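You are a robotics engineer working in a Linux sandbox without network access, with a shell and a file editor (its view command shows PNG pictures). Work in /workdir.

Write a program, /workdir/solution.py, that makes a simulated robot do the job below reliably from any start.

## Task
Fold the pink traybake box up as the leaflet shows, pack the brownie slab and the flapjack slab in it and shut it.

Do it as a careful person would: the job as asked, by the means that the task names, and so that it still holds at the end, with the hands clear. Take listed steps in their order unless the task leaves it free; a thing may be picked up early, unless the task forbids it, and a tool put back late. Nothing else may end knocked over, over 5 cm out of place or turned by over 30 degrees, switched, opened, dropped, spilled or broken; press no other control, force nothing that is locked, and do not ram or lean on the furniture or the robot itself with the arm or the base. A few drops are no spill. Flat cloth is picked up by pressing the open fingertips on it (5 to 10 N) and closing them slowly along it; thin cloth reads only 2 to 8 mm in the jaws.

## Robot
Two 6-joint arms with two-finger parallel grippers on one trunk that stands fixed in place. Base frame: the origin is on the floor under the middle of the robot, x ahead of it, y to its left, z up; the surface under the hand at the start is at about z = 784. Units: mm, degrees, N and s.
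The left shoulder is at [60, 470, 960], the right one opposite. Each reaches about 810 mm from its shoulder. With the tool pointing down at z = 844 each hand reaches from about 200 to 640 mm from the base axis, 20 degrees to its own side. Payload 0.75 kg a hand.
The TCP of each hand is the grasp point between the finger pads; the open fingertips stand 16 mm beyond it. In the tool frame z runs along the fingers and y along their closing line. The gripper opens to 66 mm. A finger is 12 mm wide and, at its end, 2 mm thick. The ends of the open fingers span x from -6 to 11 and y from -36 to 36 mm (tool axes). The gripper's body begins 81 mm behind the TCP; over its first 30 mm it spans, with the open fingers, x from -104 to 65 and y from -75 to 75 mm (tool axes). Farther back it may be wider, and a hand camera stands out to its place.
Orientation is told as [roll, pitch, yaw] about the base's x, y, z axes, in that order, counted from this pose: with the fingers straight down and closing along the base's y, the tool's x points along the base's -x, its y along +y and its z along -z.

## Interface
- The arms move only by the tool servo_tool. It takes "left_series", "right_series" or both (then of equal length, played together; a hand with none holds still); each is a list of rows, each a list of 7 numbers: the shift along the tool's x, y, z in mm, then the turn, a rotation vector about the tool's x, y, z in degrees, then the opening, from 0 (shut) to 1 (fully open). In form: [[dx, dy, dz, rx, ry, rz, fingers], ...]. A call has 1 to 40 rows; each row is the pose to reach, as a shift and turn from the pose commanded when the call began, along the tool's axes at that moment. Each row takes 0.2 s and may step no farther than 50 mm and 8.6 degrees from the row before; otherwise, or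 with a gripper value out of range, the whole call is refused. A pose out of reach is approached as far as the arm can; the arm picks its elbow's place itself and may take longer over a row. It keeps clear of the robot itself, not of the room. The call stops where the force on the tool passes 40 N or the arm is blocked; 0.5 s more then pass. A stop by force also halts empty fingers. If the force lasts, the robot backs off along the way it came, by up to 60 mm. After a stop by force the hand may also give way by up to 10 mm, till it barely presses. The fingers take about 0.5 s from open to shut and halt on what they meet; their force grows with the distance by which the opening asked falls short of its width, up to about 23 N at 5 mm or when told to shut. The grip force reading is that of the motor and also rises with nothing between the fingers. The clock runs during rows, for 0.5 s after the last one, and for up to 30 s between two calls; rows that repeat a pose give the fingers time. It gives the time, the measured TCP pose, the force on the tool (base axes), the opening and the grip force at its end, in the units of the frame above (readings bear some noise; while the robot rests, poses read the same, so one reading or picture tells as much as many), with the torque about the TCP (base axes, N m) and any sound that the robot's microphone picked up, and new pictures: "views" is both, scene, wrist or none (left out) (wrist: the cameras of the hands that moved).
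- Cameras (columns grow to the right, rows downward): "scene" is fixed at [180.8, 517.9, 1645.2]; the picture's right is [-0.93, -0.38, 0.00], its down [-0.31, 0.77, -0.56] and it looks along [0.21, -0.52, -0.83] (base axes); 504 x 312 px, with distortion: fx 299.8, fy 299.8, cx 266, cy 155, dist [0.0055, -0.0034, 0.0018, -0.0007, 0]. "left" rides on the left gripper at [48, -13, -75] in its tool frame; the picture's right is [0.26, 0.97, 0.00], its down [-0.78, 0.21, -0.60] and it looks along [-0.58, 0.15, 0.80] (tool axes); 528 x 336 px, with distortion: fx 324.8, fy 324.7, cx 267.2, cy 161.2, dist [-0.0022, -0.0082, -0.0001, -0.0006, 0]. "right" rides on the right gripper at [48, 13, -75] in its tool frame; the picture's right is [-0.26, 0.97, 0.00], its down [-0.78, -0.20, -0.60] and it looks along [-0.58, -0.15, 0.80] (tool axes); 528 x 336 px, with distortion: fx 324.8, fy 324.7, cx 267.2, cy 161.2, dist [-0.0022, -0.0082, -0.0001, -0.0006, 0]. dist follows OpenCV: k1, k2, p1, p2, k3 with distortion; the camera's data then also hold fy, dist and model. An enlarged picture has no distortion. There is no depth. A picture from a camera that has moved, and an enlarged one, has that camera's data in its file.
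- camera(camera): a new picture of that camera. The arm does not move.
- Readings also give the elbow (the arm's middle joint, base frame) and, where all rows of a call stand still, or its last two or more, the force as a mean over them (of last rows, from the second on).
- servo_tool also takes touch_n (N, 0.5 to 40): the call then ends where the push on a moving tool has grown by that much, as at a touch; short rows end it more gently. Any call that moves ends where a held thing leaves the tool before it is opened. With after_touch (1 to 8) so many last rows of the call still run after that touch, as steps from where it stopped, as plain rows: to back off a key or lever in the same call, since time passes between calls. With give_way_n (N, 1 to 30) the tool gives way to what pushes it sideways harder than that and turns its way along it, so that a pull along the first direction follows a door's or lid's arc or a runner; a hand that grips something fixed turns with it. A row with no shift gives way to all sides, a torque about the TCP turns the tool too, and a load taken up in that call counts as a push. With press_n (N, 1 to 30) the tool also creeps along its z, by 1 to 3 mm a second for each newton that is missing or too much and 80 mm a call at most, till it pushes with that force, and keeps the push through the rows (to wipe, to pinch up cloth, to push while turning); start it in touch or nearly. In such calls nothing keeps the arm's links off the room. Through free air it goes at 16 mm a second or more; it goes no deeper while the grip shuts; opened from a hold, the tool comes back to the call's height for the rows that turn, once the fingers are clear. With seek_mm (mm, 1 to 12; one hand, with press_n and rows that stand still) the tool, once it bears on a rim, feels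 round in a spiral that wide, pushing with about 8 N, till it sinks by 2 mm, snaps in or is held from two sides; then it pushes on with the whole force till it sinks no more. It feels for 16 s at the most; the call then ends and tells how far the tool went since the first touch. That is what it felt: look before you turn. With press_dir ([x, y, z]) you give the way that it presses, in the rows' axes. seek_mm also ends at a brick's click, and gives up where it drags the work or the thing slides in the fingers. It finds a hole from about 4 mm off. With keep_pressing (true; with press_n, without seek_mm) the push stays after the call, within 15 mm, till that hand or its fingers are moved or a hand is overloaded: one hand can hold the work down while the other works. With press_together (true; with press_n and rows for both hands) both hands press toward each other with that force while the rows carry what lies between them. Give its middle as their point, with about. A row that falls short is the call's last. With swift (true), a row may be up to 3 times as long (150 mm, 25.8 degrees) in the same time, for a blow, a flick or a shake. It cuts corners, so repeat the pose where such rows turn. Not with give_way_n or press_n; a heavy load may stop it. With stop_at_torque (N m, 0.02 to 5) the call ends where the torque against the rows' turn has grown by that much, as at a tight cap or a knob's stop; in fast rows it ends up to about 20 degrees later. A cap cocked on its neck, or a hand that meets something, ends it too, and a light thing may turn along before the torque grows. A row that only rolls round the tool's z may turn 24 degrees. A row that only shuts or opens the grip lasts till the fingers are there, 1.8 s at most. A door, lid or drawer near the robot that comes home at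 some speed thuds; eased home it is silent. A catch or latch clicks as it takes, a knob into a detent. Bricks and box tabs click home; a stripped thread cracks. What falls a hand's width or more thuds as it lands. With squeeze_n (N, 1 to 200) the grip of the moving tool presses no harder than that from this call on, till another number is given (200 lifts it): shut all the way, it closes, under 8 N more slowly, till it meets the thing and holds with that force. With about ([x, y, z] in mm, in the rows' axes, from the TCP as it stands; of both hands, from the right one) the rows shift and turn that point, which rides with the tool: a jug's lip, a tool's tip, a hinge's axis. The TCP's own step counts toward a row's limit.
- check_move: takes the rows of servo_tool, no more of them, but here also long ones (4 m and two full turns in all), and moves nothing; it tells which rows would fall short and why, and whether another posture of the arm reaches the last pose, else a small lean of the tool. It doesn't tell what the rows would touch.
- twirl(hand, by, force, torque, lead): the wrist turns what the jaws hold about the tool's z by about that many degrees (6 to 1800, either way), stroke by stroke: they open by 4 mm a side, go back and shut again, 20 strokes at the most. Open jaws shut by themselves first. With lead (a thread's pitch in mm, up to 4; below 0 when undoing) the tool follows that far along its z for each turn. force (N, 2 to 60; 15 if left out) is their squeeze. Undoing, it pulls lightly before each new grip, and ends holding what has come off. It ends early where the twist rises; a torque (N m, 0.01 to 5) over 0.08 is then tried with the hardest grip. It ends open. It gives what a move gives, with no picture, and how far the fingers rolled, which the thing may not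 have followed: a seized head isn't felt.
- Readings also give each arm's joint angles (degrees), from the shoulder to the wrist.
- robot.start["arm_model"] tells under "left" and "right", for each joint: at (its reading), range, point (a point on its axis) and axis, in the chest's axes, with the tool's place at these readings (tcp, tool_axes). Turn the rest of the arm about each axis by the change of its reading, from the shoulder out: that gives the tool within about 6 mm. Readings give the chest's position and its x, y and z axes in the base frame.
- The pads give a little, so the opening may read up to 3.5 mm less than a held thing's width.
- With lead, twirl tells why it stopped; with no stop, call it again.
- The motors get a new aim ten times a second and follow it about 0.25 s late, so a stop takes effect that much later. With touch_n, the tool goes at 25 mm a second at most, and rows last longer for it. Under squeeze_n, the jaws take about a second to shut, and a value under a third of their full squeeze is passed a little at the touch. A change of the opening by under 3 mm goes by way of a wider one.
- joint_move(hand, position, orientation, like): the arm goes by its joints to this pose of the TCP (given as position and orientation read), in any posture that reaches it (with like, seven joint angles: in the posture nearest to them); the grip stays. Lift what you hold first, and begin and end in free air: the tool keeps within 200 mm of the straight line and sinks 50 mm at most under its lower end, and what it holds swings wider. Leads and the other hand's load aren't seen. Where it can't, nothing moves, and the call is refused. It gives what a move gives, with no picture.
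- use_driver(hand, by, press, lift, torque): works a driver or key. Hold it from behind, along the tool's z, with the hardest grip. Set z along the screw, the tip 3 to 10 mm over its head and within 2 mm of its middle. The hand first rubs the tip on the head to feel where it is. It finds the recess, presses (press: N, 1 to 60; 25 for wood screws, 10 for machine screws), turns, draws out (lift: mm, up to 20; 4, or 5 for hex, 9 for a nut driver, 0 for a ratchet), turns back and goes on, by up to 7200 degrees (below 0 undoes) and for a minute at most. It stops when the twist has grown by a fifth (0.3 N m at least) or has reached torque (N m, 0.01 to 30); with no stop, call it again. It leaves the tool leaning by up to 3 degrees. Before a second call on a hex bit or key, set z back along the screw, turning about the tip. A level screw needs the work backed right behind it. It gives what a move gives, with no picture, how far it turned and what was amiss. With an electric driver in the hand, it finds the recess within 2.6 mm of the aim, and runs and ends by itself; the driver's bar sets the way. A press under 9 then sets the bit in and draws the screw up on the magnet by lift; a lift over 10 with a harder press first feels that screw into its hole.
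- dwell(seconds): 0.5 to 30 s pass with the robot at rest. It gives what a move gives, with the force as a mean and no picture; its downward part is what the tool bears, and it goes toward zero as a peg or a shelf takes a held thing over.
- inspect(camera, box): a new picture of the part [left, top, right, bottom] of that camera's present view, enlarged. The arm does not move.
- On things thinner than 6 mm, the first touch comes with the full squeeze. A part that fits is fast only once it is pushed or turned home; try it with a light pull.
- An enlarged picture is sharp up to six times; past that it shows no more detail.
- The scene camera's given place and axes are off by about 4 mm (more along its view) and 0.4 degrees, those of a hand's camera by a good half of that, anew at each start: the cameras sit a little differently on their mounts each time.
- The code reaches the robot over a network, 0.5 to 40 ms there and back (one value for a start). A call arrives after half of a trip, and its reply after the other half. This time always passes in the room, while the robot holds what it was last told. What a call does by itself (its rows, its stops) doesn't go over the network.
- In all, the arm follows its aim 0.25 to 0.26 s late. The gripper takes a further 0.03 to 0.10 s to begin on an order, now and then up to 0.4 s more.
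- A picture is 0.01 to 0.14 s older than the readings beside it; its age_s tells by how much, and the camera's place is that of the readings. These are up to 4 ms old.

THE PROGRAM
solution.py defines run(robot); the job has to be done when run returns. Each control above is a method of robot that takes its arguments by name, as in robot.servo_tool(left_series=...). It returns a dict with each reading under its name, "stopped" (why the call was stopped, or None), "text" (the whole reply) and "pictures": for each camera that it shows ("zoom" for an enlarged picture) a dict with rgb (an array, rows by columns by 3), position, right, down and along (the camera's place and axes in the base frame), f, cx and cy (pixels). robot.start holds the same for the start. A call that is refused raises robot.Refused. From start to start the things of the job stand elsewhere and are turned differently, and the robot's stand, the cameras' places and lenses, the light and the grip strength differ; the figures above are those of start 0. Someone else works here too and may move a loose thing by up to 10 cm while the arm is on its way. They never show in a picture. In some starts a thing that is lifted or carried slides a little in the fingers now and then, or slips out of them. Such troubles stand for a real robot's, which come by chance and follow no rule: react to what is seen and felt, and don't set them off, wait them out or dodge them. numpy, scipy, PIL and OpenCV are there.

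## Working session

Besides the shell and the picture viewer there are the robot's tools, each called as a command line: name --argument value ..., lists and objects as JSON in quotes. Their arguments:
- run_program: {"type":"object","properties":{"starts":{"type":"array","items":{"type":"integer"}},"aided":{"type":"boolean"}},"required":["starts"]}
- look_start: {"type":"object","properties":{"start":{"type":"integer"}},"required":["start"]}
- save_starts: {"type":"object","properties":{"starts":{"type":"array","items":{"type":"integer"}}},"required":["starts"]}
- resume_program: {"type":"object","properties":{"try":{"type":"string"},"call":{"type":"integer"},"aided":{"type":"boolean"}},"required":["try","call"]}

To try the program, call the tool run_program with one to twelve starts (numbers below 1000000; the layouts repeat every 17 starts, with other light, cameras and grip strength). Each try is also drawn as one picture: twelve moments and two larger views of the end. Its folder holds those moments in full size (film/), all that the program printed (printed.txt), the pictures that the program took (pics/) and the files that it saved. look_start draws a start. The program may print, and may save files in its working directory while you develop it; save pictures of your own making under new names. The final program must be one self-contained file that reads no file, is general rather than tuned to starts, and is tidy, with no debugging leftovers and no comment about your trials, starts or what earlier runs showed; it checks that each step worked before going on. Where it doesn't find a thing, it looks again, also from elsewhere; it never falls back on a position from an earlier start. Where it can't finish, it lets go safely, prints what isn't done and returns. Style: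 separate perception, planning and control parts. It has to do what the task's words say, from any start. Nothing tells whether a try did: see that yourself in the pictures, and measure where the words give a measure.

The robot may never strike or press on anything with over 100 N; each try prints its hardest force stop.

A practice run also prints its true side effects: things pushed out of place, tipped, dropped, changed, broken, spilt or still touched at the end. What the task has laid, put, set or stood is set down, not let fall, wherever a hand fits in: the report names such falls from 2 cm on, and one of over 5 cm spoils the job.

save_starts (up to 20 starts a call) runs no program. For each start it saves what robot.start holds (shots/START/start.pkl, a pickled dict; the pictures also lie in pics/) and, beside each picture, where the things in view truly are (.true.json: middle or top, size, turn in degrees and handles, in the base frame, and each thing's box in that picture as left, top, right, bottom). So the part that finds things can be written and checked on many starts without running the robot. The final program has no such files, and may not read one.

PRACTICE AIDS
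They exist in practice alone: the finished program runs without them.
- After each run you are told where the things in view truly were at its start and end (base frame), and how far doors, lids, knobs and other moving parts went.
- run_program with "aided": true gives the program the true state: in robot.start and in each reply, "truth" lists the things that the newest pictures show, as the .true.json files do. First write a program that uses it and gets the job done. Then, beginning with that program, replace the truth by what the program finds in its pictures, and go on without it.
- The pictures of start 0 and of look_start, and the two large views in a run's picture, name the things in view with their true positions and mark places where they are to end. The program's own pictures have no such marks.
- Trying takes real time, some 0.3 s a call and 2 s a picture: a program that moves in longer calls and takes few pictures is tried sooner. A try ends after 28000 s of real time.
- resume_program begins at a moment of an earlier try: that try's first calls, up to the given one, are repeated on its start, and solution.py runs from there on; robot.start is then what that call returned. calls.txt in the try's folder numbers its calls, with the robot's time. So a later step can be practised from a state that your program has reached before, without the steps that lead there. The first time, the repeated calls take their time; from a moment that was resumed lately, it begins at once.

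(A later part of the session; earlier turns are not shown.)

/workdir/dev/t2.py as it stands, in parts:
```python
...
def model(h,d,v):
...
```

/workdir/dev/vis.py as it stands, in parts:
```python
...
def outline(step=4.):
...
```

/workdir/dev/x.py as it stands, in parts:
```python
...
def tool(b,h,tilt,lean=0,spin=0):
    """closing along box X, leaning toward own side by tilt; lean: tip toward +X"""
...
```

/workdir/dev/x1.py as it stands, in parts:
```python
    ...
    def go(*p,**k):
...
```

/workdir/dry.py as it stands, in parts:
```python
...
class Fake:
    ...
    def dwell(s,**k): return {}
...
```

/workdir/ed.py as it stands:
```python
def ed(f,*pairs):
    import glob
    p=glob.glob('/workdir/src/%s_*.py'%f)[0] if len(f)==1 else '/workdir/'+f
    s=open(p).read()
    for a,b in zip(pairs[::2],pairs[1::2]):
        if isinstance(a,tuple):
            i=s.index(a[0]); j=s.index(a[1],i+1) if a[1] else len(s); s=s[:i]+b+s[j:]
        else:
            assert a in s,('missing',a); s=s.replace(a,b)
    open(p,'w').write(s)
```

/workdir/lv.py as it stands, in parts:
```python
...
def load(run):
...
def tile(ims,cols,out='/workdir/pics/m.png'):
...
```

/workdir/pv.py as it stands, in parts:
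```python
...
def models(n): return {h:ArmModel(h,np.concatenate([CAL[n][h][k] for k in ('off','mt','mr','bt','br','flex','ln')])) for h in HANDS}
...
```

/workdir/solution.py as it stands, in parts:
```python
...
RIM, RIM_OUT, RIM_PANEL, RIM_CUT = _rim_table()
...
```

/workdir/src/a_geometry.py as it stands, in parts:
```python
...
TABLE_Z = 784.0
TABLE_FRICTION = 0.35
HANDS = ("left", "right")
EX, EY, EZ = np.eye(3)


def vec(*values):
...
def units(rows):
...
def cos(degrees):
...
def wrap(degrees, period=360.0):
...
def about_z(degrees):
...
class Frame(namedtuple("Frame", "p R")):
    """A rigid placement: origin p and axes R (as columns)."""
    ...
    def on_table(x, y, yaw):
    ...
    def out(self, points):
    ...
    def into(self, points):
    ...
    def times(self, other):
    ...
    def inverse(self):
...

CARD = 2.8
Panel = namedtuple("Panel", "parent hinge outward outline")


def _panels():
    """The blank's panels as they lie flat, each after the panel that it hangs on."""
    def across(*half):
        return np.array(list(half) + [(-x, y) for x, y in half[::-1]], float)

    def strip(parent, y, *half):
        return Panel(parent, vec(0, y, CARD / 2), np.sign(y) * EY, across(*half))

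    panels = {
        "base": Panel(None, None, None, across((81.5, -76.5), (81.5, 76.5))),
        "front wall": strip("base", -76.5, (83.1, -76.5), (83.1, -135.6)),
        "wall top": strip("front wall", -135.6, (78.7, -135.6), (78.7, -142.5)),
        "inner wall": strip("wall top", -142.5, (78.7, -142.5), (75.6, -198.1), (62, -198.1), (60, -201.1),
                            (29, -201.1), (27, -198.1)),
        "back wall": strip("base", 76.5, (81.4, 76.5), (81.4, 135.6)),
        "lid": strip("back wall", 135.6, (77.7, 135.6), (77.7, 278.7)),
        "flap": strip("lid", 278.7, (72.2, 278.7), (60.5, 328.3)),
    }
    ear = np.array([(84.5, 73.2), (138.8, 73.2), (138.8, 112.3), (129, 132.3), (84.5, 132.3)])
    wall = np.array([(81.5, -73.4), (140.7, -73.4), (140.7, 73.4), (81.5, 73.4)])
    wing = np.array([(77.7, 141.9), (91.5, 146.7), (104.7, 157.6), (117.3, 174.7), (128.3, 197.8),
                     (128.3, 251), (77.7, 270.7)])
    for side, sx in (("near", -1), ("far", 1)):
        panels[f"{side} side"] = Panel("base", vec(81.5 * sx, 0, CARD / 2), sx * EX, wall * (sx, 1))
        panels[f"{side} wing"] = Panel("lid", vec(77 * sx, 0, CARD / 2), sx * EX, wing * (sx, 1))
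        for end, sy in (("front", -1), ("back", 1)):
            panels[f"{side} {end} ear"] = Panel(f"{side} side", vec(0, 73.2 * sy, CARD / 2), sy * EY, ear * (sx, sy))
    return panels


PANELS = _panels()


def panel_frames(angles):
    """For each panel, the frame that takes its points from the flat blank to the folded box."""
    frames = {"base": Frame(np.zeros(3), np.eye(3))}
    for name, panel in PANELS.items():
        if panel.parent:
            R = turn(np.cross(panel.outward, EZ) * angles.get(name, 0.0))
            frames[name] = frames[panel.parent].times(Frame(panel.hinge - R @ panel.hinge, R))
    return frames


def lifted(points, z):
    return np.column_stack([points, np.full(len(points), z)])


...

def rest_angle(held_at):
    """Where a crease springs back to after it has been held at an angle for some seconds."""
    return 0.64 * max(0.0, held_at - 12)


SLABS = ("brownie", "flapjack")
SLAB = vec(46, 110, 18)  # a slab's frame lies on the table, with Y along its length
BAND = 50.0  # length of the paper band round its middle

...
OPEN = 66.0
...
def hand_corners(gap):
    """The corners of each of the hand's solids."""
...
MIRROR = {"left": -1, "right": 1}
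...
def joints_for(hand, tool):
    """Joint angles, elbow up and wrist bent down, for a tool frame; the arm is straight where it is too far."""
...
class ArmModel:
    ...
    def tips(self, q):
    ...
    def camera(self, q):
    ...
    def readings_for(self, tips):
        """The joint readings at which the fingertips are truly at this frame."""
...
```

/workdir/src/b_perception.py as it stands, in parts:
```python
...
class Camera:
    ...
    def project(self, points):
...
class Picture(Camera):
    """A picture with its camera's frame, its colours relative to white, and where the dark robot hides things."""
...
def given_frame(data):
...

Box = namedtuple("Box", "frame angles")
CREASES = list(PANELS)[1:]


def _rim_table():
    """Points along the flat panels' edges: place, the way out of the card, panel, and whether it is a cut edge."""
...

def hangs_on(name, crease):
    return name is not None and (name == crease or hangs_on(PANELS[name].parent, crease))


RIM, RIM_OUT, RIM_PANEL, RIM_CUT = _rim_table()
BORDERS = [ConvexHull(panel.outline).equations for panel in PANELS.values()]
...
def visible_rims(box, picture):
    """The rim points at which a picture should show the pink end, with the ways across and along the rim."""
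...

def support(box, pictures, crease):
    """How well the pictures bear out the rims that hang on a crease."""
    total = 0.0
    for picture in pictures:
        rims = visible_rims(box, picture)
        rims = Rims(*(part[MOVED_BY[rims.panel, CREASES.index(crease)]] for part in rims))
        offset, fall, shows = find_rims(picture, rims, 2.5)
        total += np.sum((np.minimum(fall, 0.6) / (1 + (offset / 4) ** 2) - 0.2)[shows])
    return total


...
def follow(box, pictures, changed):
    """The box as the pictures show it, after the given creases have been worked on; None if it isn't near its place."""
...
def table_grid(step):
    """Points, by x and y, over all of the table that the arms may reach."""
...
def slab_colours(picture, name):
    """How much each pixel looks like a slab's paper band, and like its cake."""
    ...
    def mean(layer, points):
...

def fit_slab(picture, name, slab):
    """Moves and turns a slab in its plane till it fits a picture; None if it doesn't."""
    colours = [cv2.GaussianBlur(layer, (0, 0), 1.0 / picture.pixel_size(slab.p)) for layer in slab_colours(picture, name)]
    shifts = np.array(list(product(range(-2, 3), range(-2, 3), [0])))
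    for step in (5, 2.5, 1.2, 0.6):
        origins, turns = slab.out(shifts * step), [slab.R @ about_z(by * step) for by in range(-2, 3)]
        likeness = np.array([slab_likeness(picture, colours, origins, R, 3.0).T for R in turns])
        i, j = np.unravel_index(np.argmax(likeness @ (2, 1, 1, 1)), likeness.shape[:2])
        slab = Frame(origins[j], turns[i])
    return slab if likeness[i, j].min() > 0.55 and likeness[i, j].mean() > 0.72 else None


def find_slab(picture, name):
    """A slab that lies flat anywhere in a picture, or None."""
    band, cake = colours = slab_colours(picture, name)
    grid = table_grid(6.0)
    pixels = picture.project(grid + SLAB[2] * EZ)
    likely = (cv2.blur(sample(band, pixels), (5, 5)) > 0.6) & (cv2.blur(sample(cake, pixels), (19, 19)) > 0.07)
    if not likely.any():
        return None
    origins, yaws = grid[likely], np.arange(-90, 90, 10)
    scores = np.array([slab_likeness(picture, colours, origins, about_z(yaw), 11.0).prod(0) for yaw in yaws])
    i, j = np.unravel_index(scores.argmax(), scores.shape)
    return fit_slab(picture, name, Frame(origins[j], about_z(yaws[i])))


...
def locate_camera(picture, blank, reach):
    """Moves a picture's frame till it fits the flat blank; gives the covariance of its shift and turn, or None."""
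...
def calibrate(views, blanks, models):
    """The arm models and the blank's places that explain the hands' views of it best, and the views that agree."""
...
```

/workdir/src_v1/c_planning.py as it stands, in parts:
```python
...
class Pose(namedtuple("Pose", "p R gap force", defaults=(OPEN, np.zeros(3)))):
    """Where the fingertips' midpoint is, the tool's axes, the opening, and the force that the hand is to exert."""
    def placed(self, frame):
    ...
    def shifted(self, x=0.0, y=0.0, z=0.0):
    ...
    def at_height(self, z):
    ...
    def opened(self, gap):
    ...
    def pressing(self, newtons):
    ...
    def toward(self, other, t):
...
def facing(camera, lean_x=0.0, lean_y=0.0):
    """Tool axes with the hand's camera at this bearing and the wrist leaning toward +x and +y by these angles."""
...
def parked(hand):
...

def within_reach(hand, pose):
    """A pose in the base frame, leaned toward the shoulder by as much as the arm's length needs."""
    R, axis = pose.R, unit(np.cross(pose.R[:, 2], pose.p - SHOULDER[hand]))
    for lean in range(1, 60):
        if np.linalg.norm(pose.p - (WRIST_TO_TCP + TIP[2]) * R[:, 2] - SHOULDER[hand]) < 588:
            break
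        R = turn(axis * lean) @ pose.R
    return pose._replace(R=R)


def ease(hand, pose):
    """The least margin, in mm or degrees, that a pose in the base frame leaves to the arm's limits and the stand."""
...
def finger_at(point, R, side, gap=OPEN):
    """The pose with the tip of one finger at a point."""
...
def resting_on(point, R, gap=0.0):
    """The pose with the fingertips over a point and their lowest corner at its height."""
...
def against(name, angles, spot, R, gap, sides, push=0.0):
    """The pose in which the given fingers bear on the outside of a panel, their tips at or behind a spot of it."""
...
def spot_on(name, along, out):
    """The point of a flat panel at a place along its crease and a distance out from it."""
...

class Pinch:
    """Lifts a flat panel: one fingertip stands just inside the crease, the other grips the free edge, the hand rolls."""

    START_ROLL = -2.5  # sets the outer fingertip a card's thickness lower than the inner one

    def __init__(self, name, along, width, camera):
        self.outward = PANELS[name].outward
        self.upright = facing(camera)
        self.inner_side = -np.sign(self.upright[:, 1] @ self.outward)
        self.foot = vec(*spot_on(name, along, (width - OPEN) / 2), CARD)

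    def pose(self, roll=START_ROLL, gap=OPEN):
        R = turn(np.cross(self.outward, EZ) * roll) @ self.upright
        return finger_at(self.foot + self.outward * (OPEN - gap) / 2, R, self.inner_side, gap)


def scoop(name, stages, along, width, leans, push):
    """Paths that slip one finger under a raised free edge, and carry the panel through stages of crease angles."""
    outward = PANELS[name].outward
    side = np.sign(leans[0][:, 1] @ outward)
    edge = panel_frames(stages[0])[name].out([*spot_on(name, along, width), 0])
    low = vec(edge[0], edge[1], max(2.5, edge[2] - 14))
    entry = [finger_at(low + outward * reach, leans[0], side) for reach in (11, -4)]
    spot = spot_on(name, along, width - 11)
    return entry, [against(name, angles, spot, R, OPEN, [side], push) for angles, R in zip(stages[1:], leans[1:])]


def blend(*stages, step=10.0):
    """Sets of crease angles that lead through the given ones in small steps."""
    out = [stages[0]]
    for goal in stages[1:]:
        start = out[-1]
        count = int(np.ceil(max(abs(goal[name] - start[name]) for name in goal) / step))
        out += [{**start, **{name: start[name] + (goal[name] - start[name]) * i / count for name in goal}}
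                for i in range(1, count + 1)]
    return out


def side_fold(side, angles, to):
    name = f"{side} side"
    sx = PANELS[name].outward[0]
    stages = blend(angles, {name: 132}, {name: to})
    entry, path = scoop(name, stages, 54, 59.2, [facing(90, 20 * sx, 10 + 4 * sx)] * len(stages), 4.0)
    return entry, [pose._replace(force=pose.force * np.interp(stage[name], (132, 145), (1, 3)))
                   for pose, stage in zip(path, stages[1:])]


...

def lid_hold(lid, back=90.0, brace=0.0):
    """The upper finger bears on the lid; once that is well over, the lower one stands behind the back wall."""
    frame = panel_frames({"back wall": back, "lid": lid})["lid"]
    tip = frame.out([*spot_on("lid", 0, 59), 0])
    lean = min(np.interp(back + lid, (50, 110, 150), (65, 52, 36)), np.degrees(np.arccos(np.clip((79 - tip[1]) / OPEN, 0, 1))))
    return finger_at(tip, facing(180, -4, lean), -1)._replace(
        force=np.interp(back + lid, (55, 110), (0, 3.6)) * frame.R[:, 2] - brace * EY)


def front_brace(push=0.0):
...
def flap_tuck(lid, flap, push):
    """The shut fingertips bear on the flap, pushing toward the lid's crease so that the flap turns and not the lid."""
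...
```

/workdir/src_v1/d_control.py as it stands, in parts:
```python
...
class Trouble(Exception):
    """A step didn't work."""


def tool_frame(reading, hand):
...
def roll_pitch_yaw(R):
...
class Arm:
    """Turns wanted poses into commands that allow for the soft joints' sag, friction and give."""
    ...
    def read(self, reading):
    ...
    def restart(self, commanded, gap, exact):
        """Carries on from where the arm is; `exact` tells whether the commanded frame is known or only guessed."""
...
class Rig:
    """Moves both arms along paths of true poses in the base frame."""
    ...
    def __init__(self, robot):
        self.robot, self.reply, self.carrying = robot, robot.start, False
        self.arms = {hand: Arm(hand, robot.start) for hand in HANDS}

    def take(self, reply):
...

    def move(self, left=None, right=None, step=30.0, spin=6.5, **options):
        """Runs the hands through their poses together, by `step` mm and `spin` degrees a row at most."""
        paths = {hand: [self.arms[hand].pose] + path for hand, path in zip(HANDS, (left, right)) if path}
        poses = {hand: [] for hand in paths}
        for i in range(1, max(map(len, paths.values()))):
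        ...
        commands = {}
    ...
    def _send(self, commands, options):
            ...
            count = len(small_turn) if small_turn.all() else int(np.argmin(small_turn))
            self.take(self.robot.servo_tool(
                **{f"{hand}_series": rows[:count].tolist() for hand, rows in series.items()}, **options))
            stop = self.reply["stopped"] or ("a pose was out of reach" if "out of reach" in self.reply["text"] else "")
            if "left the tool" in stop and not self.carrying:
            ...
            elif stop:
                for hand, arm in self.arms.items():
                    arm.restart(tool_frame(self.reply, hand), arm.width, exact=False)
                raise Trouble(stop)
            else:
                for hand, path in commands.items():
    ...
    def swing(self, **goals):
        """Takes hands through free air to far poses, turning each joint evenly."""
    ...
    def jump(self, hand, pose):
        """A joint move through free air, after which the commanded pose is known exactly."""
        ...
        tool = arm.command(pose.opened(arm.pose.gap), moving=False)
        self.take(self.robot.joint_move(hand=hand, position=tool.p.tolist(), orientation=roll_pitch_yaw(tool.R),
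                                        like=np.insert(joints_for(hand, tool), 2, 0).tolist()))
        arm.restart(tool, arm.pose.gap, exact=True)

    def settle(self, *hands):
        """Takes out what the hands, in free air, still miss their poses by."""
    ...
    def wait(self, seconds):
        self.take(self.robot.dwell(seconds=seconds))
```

```bash
cd /workdir && cat > /tmp/g2.py <<'E'
exec(open('/workdir/pv.py').read())
exec(open('src/b_perception.py').read().replace('    return slab if likeness','    globals()["LK"]=(likeness[i,j]*100).astype(int)\n    return slab if likeness'))
ims=[]
for run,ns in (('40_28',(250,255,258,261,265,270,275,280,284,287,296)),('40_10',(250,256,262,265,274))):
    M=models(int(run[3:])); 
    for e in lv.load(run):
        if 'left_joint angles' in e['r']: R=e['r']
        P=e['r'].get('pictures') or {}
        if 'right' in P and e['n'] in ns:
            a=Arm('right',R); p=Picture(P['right'],M['right'].camera(a.joints),(1,1)); T={t['name']:t for t in e['r']['truth']}
            name=SLABS[e['n']>274]; c=T[name+' slab']
            f=fit_slab(p,name,Frame(np.array(c['centre'])-(0,5,9.),about_z(c['yaw']-90)))
            print(e['n'],LK,f and np.r_[f.p-c['centre']+9*EZ,wrap(f.yaw+90-c['yaw'],180)],c.get('tilt'))
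            if e['n'] in (255,261,262,270): b,k=slab_colours(p,name); ims+=[P['right']['rgb'],(np.dstack([k,b,b])*255).astype('uint8')]
lv.tile(ims,4)
E
python3 /tmp/g2.py
```

```text
250 [99 70 85 84] [0.9 1.2 0.  0.6] 0
255 [91 56 77 73] [ 4.8  1.7  0.  -0.6] 0
258 [85 57 76 73] [-0.8  0.6  0.  -0.6] 0
261 [86 57 78 71] [-0.2 -0.   0.  -0.6] 0
265 [87 56 77 73] [ 2.9  0.7  0.  -0.6] 0
270 [97 90 93 59] [-0.2 -0.6  0.   0. ] 0
275 [97 89 74 87] [ 0.8 -0.   0.   0. ] 0
280 [95 86 60 85] [ 0.2  0.1  0.  -0.6] 0
284 [93 83 59 85] [-2.   0.5  0.  -0.6] 0
287 [94 83 58 85] [-1.4 -0.   0.  -0.6] 0
296 [95 88 88 97] [-0.8 -0.   0.  -0.6] 0
250 [99 86 68 82] [ 0.1  0.7  0.  -0.6] 0
256 [87 77 51 75] None 0
262 [87 47 55 77] None 1
265 [86 54 54 76] None 0
274 [98 93 94 58] [-0.2 -0.6  0.   0. ] 0
```

View /workdir/pics/m.png

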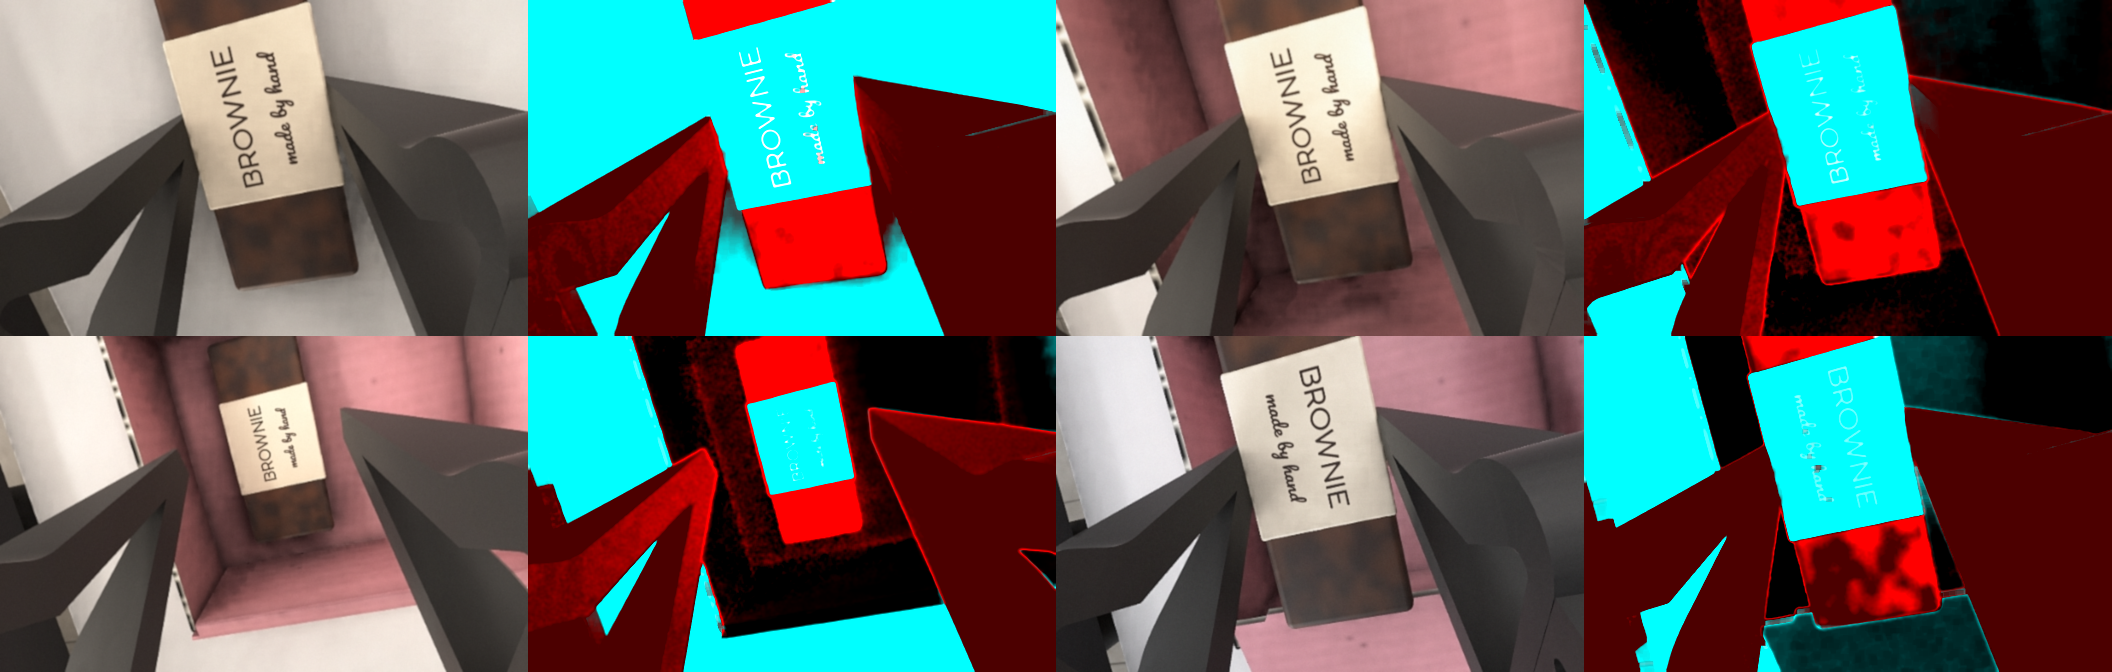

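```bash
cd /workdir && python3 - <<'E'
from ed import ed
ed('b','def fit_slab(picture, name, slab):','def fit_slab(picture, name, slab, least=0.4):',
'likeness[i, j].min() > 0.55 and likeness[i, j].mean() > 0.72','likeness[i, j].min() > least and likeness[i, j].mean() > least + 0.2',
'Frame(origins[j], about_z(yaws[i])))','Frame(origins[j], about_z(yaws[i])), 0.55)',
'Box = namedtuple("Box", "frame angles")\nCREASES = list(PANELS)[1:]\n\n\n','',
('def hangs_on','RIM, RIM_OUT'),'')
ed('a','PANELS = _panels()\n','''PANELS = _panels()
CREASES = list(PANELS)[1:]
SIDES = {"near": -1, "far": 1}
FRONT = ("front wall", "wall top", "inner wall")
BACK = ("back wall", "lid", "flap")
Box = namedtuple("Box", "frame angles")


def hangs_on(name, crease):
    return name is not None and (name == crease or hangs_on(PANELS[name].parent, crease))


def slope(name, angles):
    """By how much a panel is turned by its own crease and the parallel ones that it hangs on."""
    return sum(angle for crease, angle in angles.items() if hangs_on(name, crease))
''',
'def rest_angle','''def box_corners(angles):
    return np.vstack([frame.out(lifted(PANELS[name].outline, 0)) for name, frame in panel_frames(angles).items()])


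def rest_angle''',
'BAND = 50.0','SLAB_CORNERS = np.array([(1, 1, 0), (-1, 1, 0), (-1, -1, 0), (1, -1, 0)]) * SLAB / 2\nBAND = 50.0',
'HANDS = ("left", "right")\n','HANDS = ("left", "right")\nOTHER = {"left": "right", "right": "left"}\n',
'SIDES = {"near": -1, "far": 1}\n','','CARD = 2.8\n','CARD = 2.8\nSIDES = {"near": -1, "far": 1}\n',
'in (("near", -1), ("far", 1)):','in SIDES.items():')
ed('c',('class Pinch:','    START_ROLL'),'''def above(pose, height):
    """The pose raised or lowered till the hand's lowest corner is at a height."""
    return pose.at_height(height - (np.vstack(hand_corners(pose.gap)) @ pose.R[2]).min())


def clear_height(angles, y_from, y_to):
    """How high a hand has to be to pass over the box, and the slabs, between two places."""
    corners = box_corners(angles)
    near = np.abs(corners[:, 1] - (y_from + y_to) / 2) < abs(y_to - y_from) / 2 + 110
    return corners[near, 2].max(initial=40) + 24


def vantage(y):
    """From here a hand's camera looks across the box."""
    return Pose(vec(-100, y, 150), facing(180, 4))


def viewpoints(model, blank, count, used):
    """Poses, as unlike each other and the used joint angles as may be, from which a hand sees corners of the blank."""
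    hand, poses = model.hand, []
    corners = blank.out([(sx * x, y, 0) for sx in (1, -1) for x, y in ((85, -140), (95, 140), (75, 270))])
    for camera, lean_x, lean_y in product(range(0, 360, 45), (-22, 0, 25), (-5, 20, 45)):
        R = facing(camera, lean_x, -MIRROR[hand] * lean_y)
        for corner, distance in product(corners, (200, 270)):
            pose = Pose(corner - R @ model.mount.out(distance * EZ), R)
            solid = np.vstack(hand_corners(OPEN)) @ R.T + pose.p
            if (solid[:, 2].min() > TABLE_Z + 75 and solid[:, 0].max() < 540 and pose.p[1] < 450 and ease(hand, pose) > 12
                    and MIRROR[hand] * (parked(OTHER[hand]).p[1] - pose.p[1]) > 240):
                poses.append(pose)
    scale = vec(20, 20, 25, 45, 25, 70)
    joints = np.array([model.readings_for(pose) for pose in poses]).reshape(-1, 6) / scale
    taken, chosen = [q / scale for q in used], []
    for _ in range(min(count, len(poses))):
        chosen.append(np.argmax(np.linalg.norm(joints[:, None] - taken, axis=2).min(1)))
        taken.append(joints[chosen[-1]])
    return [poses[i] for i in sorted(chosen, key=lambda i: joints[i, 5])]


# ---- holding and moving the box ---------------------------------------------

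HOLD_BASE = resting_on((0, -50, CARD), facing(-90, -4, -42))
HOLD_FRONT_WALL = {side: resting_on((-55 * sx, -130, CARD), facing(180, 0, -40)) for side, sx in SIDES.items()}
HOLD_TRAY = resting_on((0, 27, CARD), facing(135, 0, 8))
HOLD_BACK_WALL = resting_on((0, 104, CARD), facing(135, 0, 20))
HOLD_LID = resting_on((0, 147, CARD), facing(180, -8, -23))
WALL_GRIP = Pose(vec(-4, -73, 34), facing(180, -20), 0.0)


def glide(start, goal, count):
    """Level frames that lead from one to another."""
    return [Frame(start.p + t * (goal.p - start.p), about_z(start.yaw + t * wrap(goal.yaw - start.yaw)))
            for t in np.linspace(0, 1, count)]


def drag_path(hand, y, frames):
    """Poses in the base frame that keep the shut fingertips on a point of the box's middle line as it is dragged."""
    R = facing(135, 0, 8) if hand == "left" else facing(200, -15, -30)
    points = [frame.out((0, y, CARD)) for frame in frames]
    return [resting_on(point, within_reach(hand, Pose(point, R), 575).R) for point in points]


def off_place(frame, goal):
    """How far the box is from where the hands work best; up to 1 is good."""
    return np.abs(np.r_[(frame.p - goal.p)[:2] / (10, 14), wrap(frame.yaw - goal.yaw) / 4]).max()


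def work_place(y_range, front, slabs):
    """The place nearest to the right arm at which the box, reaching `front` mm that way, keeps clear of the slabs."""
    x = 397
    corners = np.vstack([slab.out(SLAB_CORNERS) for slab in slabs] + [np.zeros((0, 3))])
    in_the_way = np.abs(corners[:, 0] - x) < 105
    return Frame.on_table(x, np.clip(corners[in_the_way, 1].max(initial=-1e3) + front + 8, *y_range), 0)


# ---- folding ----------------------------------------------------------------

# Where a panel's free edge is taken: along its crease and out from it, and the bearing of the hand's camera.
EDGES = {"near side": (0, 59.2, 90), "far side": (0, 59.2, 90), "inner wall": (-12, 55.6, 180), "lid": (0, 143.1, 180),
         "near wing": (224, 51.3, 90), "far wing": (224, 51.3, 90), "flap": (0, 49.6, 180)}
Stroke = namedtuple("Stroke", "entry path back")


class Pinch:
    """Lifts a flat panel: one fingertip stands just inside the crease, the other grips the free edge, the hand rolls."""

''',
'''    def __init__(self, name, along, width, camera):
''','''    def __init__(self, name):
        along, width, camera = EDGES[name]
''',
('def scoop(','def blend('),'',
('def side_fold(','def lid_hold('),'''def scoop(name, angles, stages, leans, push, free_at, aside=0.0):
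    """One finger slips under a raised free edge, carries the panel through stages of crease angles and comes back."""
    along, width, camera = EDGES[name]
    outward = PANELS[name].outward
    axes = [facing(camera, *lean) for lean in np.linspace(*leans, len(stages))]
    side = np.sign(axes[0][:, 1] @ outward)
    slopes = [slope(name, stage) for stage in stages]
    path = [against(name, stage, spot_on(name, along + aside, width - 11), R, OPEN, [side], force)
            for stage, R, force in zip(stages, axes, np.broadcast_to(push, len(stages)))]
    first = np.clip(np.searchsorted(slopes, slope(name, angles) + 4), 1, len(path) - 3)
    edge = panel_frames(angles)[name].out([*spot_on(name, along + aside, width), 0])
    low = vec(edge[0], edge[1], max(2.5, edge[2] - 14))
    return Stroke([finger_at(low + outward * reach, axes[first - 1], side) for reach in (11, -4)], path[first:],
                  path[np.searchsorted(slopes, free_at):][::-1])


def side_fold(name, angles, to):
    sx = PANELS[name].outward[0]
    stages = blend({name: 12}, {name: 132}, {name: to})
    push = np.interp([stage[name] for stage in stages], (132, 145), (4, 12))
    return scoop(name, angles, stages, [(20 * sx, 10 + 4 * sx)] * 2, push, 70, aside=54)


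def side_nudge(name):
    """One finger sets a side wall upright that the folding of its ears has tipped outward."""
    path = [against(name, {name: angle}, spot_on(name, 0, 46), facing(90, 0, 10), 50.0, [PANELS[name].outward[0]], push)
            for angle, push in ((66, 0), (84, 1), (94, 2))]
    return Stroke(path[:1], path[1:], path[:1])


def ear_fold(name, angles, to):
    """One finger's inner face turns an ear in. It bears low on the ear, so that the side wall doesn't tip instead."""
    wall = PANELS[name].parent
    sx, sy = np.sign(PANELS[name].outline[0])
    start = min(angles[name], 75)
    stages = blend({wall: angles[wall], name: start - 14}, {name: max(start + 8, 10), wall: 85}, {name: to, wall: 89}, step=12)
    camera = 180 - 90 * sx * sy
    side = np.sign(facing(camera)[0, 1] * sx)
    path = []
    for stage in stages:
        R = facing(camera + sx * sy * np.interp(stage[name], (0, 40, 140), (0, 40, 96)), 6 * sx, 9)
        path.append(against(name, stage, spot_on(name, 99 * sx, 46), R, 56.0, [side], 1.5 * (stage[name] > start)))
    return Stroke(path[:1], path[1:], [pose for pose, stage in zip(path, stages) if stage[name] > 60][::-1])


def front_raise(angles):
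    stages = blend(*(dict(zip(FRONT, stage)) for stage in ((0, 0, 12), (24, 9, 24), (88, 12, 24))), step=8)
    entry, path, back = scoop("inner wall", angles, stages, ((-3, -26), (-14, -50)), 2.0, 85)
    return Stroke(entry, path, back + [back[-1].shifted(y=-35, z=-8)])


def front_roll(angles):
    """One finger turns the inner wall over and down; the other comes down outside the front wall and keeps it upright."""
    def spot(wall, fold):
        frame = panel_frames(dict(zip(FRONT, (wall, fold / 2, fold / 2))))["inner wall"]
        return frame.out([*spot_on("inner wall", -8, 42), 0]), frame.R[:, 2]

    folded = angles["wall top"] + angles["inner wall"]
    path = [finger_at(spot(*stage)[0], facing(180, -10, -36), 1, 50.0 if folded < 40 else OPEN)
            for stage in np.linspace((angles["front wall"], folded), (82, max(folded, 34)), 4)]
    for fold, wall, lean in ((52, 87, 36), (70, 88, 34), (90, 88, 28), (110, 88, 18), (130, 89, 8), (148, 90, -1)):
        tip, inward = spot(wall, np.clip(folded, fold, 148))
        R = facing(180, np.interp(fold, (70, 148), (-10, -20)), -lean)
        path.append(finger_at(tip, R, 1, min((tip[1] + 77.9 + 40 * cos(wall)) / cos(lean), OPEN)).pressing(-3 * inward[2]))
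    return [path[0].shifted(*(-25 * spot(angles["front wall"], folded)[1]))] + path


def wall_squeeze(lean, gap=0.0):
    return Pose(vec(-8, -71, 25), facing(180, -20, -lean), gap)


def wing_fold(name, angles, to):
    sx = PANELS[name].outward[0]
    return scoop(name, angles, blend({name: 10}, {name: to}), ((20 * sx, 4), (32 * sx, 17)), 4.0, 75, aside=10)


def flap_fold(name, angles, to):
    return scoop(name, angles, blend({name: 10}, {name: to}), [(0, 26)] * 2, 4.0, 45)


def flap_lift(angles):
    """The jaws hold the standing flap and lift the lid by it."""
    path = []
    for stage in blend(angles, dict(zip(BACK, (30, 16, 50))), step=6):
        spot = panel_frames(stage)["flap"].out([*spot_on("flap", 0, 24), CARD / 2])
        path.append(Pose(spot, facing(180, 0, 90 - slope("flap", stage)), 0.0))
    return path


def back_raise(angles):
    stages = blend(*(dict(zip(BACK, stage)) for stage in ((0, 8), (18, 24), (88, 26))), step=7)
    entry, path, back = scoop("lid", angles, stages, [(-4, 48)] * 2, 1.3, 62)
    return Stroke([entry[0].shifted(y=36), entry[1].shifted(y=-4)], path, back + [back[-1].shifted(y=80, z=10)])


# ---- packing ----------------------------------------------------------------

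BERTH = {"brownie": Frame(vec(-27.5, 3, CARD), np.eye(3)), "flapjack": Frame(vec(26.5, 3, CARD), np.eye(3))}
Carry = namedtuple("Carry", "margin frames grip")


def slab_carry(slab, place, leans=(18, 24, 30), rolls=(0, -4, 4)):
    """The easiest way to carry a slab level: its margin, the frames that it goes through, and the hand's pose in them."""
    ways = []
    for flip in (0, 180):
        frames = glide(slab.times(Frame(np.zeros(3), about_z(flip))), place, 12)
        for camera, lean, roll in product((90, -90), leans, rolls):
            grip = resting_on((0, 2, 5), facing(camera, roll, -lean), SLAB[0])
            margin = min(ease("right", grip.shifted(z=60).placed(frame)) for frame in frames)
            merit = min(margin, 12) - abs(lean) / 30 - abs(roll) / 2 - abs(wrap(place.yaw - frames[0].yaw)) / 180
            ways.append((merit + 2 * (camera * lean > 0), Carry(margin, frames, grip)))
    return max(ways, key=lambda way: way[0])[1]


def in_berth(name, slab):
    """Whether a slab, given in the box's frame, lies in its half of the tray, clear of where wings and flap come down."""
    corners = slab.out(SLAB_CORNERS) * (np.sign(BERTH[name].p[0]), 1, 1)
    return bool(np.all((corners[:, :2] > (-3, -59)) & (corners[:, :2] < (70, 70))))


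# ---- shutting ---------------------------------------------------------------

''',
'def within_reach(hand, pose):','def within_reach(hand, pose, length=588):','SHOULDER[hand]) < 588','SHOULDER[hand]) < length')
ed('d','''    """A step didn't work."""
''','''    """A try at a step didn't work."""


class Failure(Exception):
    """A step didn't work in any of its tries."""
''',
('        self.robot, self.reply, self.carrying','    def move(self, left'),'''        self.robot, self.reply, self.carrying, self.clicks = robot, robot.start, False, 0
        self.arms = {hand: Arm(hand, robot.start) for hand in HANDS}

    def call(self, control, **arguments):
        try:
            self.reply = getattr(self.robot, control)(**arguments)
        except self.robot.Refused as refusal:
            self._break_off(str(refusal))
        self.clicks += str(self.reply.get("heard", "")).count("click")
        for arm in self.arms.values():
            arm.read(self.reply)

    def _break_off(self, reason):
        for hand, arm in self.arms.items():
            arm.restart(tool_frame(self.reply, hand), arm.width, exact=False)
        raise Trouble(reason)

''',
'''            self.take(self.robot.servo_tool(
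                **{f"{hand}_series": rows[:count].tolist() for hand, rows in series.items()}, **options))
''','''            self.call("servo_tool", **{f"{hand}_series": rows[:count].tolist() for hand, rows in series.items()}, **options)
''',
'''                for hand, arm in self.arms.items():
                    arm.restart(tool_frame(self.reply, hand), arm.width, exact=False)
                raise Trouble(stop)
''','''                self._break_off(stop)
''',
('        self.take(self.robot.joint_move','        arm.restart(tool, arm.pose.gap'),'''        self.call("joint_move", hand=hand, position=tool.p.tolist(), orientation=roll_pitch_yaw(tool.R),
                  like=np.insert(joints_for(hand, tool), 2, 0).tolist())
''',
'        self.take(self.robot.dwell(seconds=seconds))\n','''        self.call("dwell", seconds=seconds)


class Eyes:
    """Takes pictures, each with its camera's true frame as far as that is known."""

    def __init__(self, rig):
        self.rig = rig
        self.cameras = {name: Camera(data, given_frame(data)) for name, data in rig.robot.start["pictures"].items()}
        self.given_scene_frame = self.cameras["scene"].frame

    def scene(self, points):
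        """The scene camera's picture, enlarged as far as it still shows the given points."""
        camera = self.cameras["scene"]
        pixels = np.clip(camera.project(points), 0, camera.size)
        size = camera.size * np.clip(((np.ptp(pixels, axis=0) + 16) / camera.size).max(), 0.17, 0.98)
        corner = np.clip((pixels.min(0) + pixels.max(0) - size) / 2, 0, camera.size - size)
        reply = self.rig.robot.inspect(camera="scene", box=[int(value) for value in (*corner, *(corner + size))])
        return Picture(reply["pictures"]["zoom"], camera.frame, (1.5, 0.05))

    def hand(self, hand, doubt=(1.2, 0.25)):
        arm = self.rig.arms[hand]
        return Picture(self.rig.robot.camera(camera=hand)["pictures"][hand], arm.model.camera(arm.joints), doubt)

    def all_showing(self, box):
        corners = box.frame.out(box_corners(box.angles))
        pictures = [self.scene(corners)]
        for hand, arm in self.rig.arms.items():
            camera = self.cameras[hand]
            camera.frame = arm.model.camera(arm.joints)
            pixels = camera.project(visible_rims(box, camera).points)
            free = camera.size * (1, 1 if arm.width > 20 else 0.4)
            if np.all((pixels > 0) & (pixels < free), 1).sum() > 25:
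                pictures.append(self.hand(hand))
        return pictures
''')
E
cat > src/e_job.py <<'E'


class Worker:
    """Looks at the box, and moves the hands about it in its frame."""

    HOLD = 18.0  # force with which a hand holds the box down

    def __init__(self, robot):
        self.rig = Rig(robot)
        self.eyes = Eyes(self.rig)
        self.frame, self.angles = Frame.on_table(0, 0, 0), dict.fromkeys(CREASES, 0.0)
        self.found = False

    def ensure(self, goal, done, act, enough=None, tries=3):
        """Acts till a goal is reached. After the last try, `enough` tells whether the job can go on all the same."""
        for attempt in range(tries):
            if done():
                return
            try:
                act(attempt)
            except Trouble as trouble:
                print(f"Trouble while trying to {goal}: {trouble}")
                self.back_off()
                if self.found:
                    self.look(*[name for name in CREASES if name in goal or abs(self.angles[name]) > 5])
        if not (enough or done)():
            raise Failure(f"couldn't {goal}")

    # ---- looking ----

    def look(self, *changed):
        """Finds where the box is now, and how far the creases that have been worked on are folded."""
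        box = Box(self.frame, self.angles)
        result = follow(box, self.eyes.all_showing(box), changed)
        if not result:
            self.back_off()
            self.hover("left", vantage(100).at_height(260))
            result = follow(box, self.eyes.all_showing(box), CREASES)
        if not result:
            raise Failure("lost sight of the box")
        self.frame, self.angles = result.box

    def look_around(self, find):
        """What `find` makes of the scene camera's picture or, failing that, of pictures taken from elsewhere."""
        table = table_grid(100.0)[1:-1, 1:-1].reshape(-1, 3)
        found = find(self.eyes.scene(table))
        for x, y in ((300, -170), (440, -170), (440, -30), (300, -30), (300, -300), (300, 110)):
            if found:
                break
            self.make_way("right", self.frame.into((x, y, 0))[1])
            self.hover("right", Pose(vec(x, y, TABLE_Z + 230), facing(180, 14)).placed(self.frame.inverse()))
            found = find(self.eyes.hand("right")) or find(self.eyes.scene(table))
        return found

    # ---- moving ----

    def pose(self, hand):
        return self.rig.arms[hand].pose.placed(self.frame.inverse())

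    def move(self, hand, *path, **options):
        self.rig.move(**{hand: [pose.placed(self.frame) for pose in path]}, **options)

    def move_both(self, left, right, **options):
        self.rig.move(*[[pose.placed(self.frame) for pose in path] for path in (left, right)], **options)

    def let_go(self, hand):
        width, pose = self.rig.arms[hand].width, self.pose(hand)
        if width > pose.gap + 3:
            self.move(hand, *[pose.pressing(0).opened(max(width + 6, 28))] * 2, squeeze_n=200)

    def rise(self, hand, y_to=None):
        """Takes a hand straight up, high enough to pass over the box."""
        self.let_go(hand)
        pose = self.pose(hand).pressing(0)
        clear = above(pose, clear_height(self.angles, pose.p[1], pose.p[1] if y_to is None else y_to))
        if clear.p[2] > pose.p[2] + 3:
            clear = within_reach(hand, clear.placed(self.frame)).placed(self.frame.inverse())
            self.move(hand, pose, pose.toward(clear, 0.1), clear)

    def hover(self, hand, pose):
        """Takes a hand over the box to a pose, or to right above it if it is low."""
        self.rise(hand, pose.p[1])
        clear = above(pose, clear_height(self.angles, self.pose(hand).p[1], pose.p[1]))
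        self.rig.swing(**{hand: pose.at_height(max(pose.p[2], clear.p[2])).placed(self.frame)})

    def approach(self, hand, pose):
        """Hovers over a pose, and makes sure that the box is still where it was."""
        self.hover(hand, pose)
        before = self.frame
        self.look()
        if off_place(self.frame, before) > 1.5:
            raise Trouble("the box has been moved")

    def make_way(self, hand, y):
        """Takes the other hand aside if it is near where this one is to go."""
        if (self.pose(OTHER[hand]).p[1] - y) * MIRROR[hand] < 150:
            self.hover(OTHER[hand], vantage(y + 170 * MIRROR[hand]))

    def park(self, *hands):
        for hand in hands:
            if np.linalg.norm(self.rig.arms[hand].pose.p - parked(hand).p) > 30:
                self.hover(hand, parked(hand).placed(self.frame.inverse()))

    def back_off(self):
        """Lets go, draws both hands back along their fingers and parks them."""
        self.rig.carrying = False
        for hand, step in product(HANDS, (self.let_go, self.draw_back, self.park)):
            try:
                step(hand)
            except Trouble as trouble:
                print(f"Trouble while taking the {hand} hand away: {trouble}")

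    def draw_back(self, hand):
        pose = self.rig.arms[hand].pose.pressing(0)
        if pose.p[2] < TABLE_Z + 200:
            self.rig.move(**{hand: [within_reach(hand, pose.shifted(*(-50 * pose.R[:, 2])))]}, squeeze_n=200)

    def holds(self, hand, pose):
        now = self.pose(hand)
        return now.force[2] < -3 and np.linalg.norm(now.p - pose.p) < 15

    def hold(self, hand, pose, force=HOLD):
        """Holds the box down with shut fingertips."""
        if not self.holds(hand, pose):
            self.make_way(hand, pose.p[1])
            self.approach(hand, pose.opened(OPEN))
            self.move(hand, self.pose(hand).opened(0), pose.at_height(self.pose(hand).p[2]).toward(self.pose(hand), 1).opened(0),
                      pose.shifted(z=14), pose.shifted(z=5), pose, pose.pressing(force))

    def grip_wall(self):
        """The right hand holds the box by its locked front wall."""
        if not self.holds("right", WALL_GRIP):
            self.make_way("right", WALL_GRIP.p[1] + 40)
            self.approach("right", WALL_GRIP.opened(30))
            self.move("right", WALL_GRIP.opened(30).at_height(70), WALL_GRIP.opened(30))
            self.move("right", WALL_GRIP, WALL_GRIP, WALL_GRIP.pressing(5))
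            if not 5 < self.rig.arms["right"].width < 14:
                raise Trouble("the front wall isn't in the jaws")

    def stroke(self, hand, stroke, seconds):
        """Folds a panel, holds it so for the crease to set, and lets it come back."""
        self.hover(hand, stroke.entry[0])
        if len(stroke.entry) > 1:
            self.move(hand, stroke.entry[0].shifted(z=22), stroke.entry[0].shifted(z=10))
            self.rig.settle(hand)
            self.move(hand, *stroke.entry, *stroke.path[:2], step=4)
            self.move(hand, *stroke.path[2:], step=15)
        else:
            self.move(hand, *stroke.entry, *stroke.path, step=15)
        self.rig.wait(seconds)
        self.move(hand, *stroke.back)


class Job(Worker):
    """The steps of the job, each with its check."""

    GENTLE = 3.5  # squeeze that holds a slab without denting it

    def __init__(self, robot):
        super().__init__(robot)
        self.views, self.blanks, self.slabs = [], [], {}
        self.place, self.locked = None, False

    # ---- finding the blank, and calibrating on it ----

    def survey(self):
        for hand in HANDS:
            self.rig.jump(hand, parked(hand))
        self.ensure("calibrate the arms", lambda: self.agreeing_views() >= 5, self.study_blank)
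        picture = self.eyes.scene(table_grid(100.0)[1:-1, 1:6].reshape(-1, 3))
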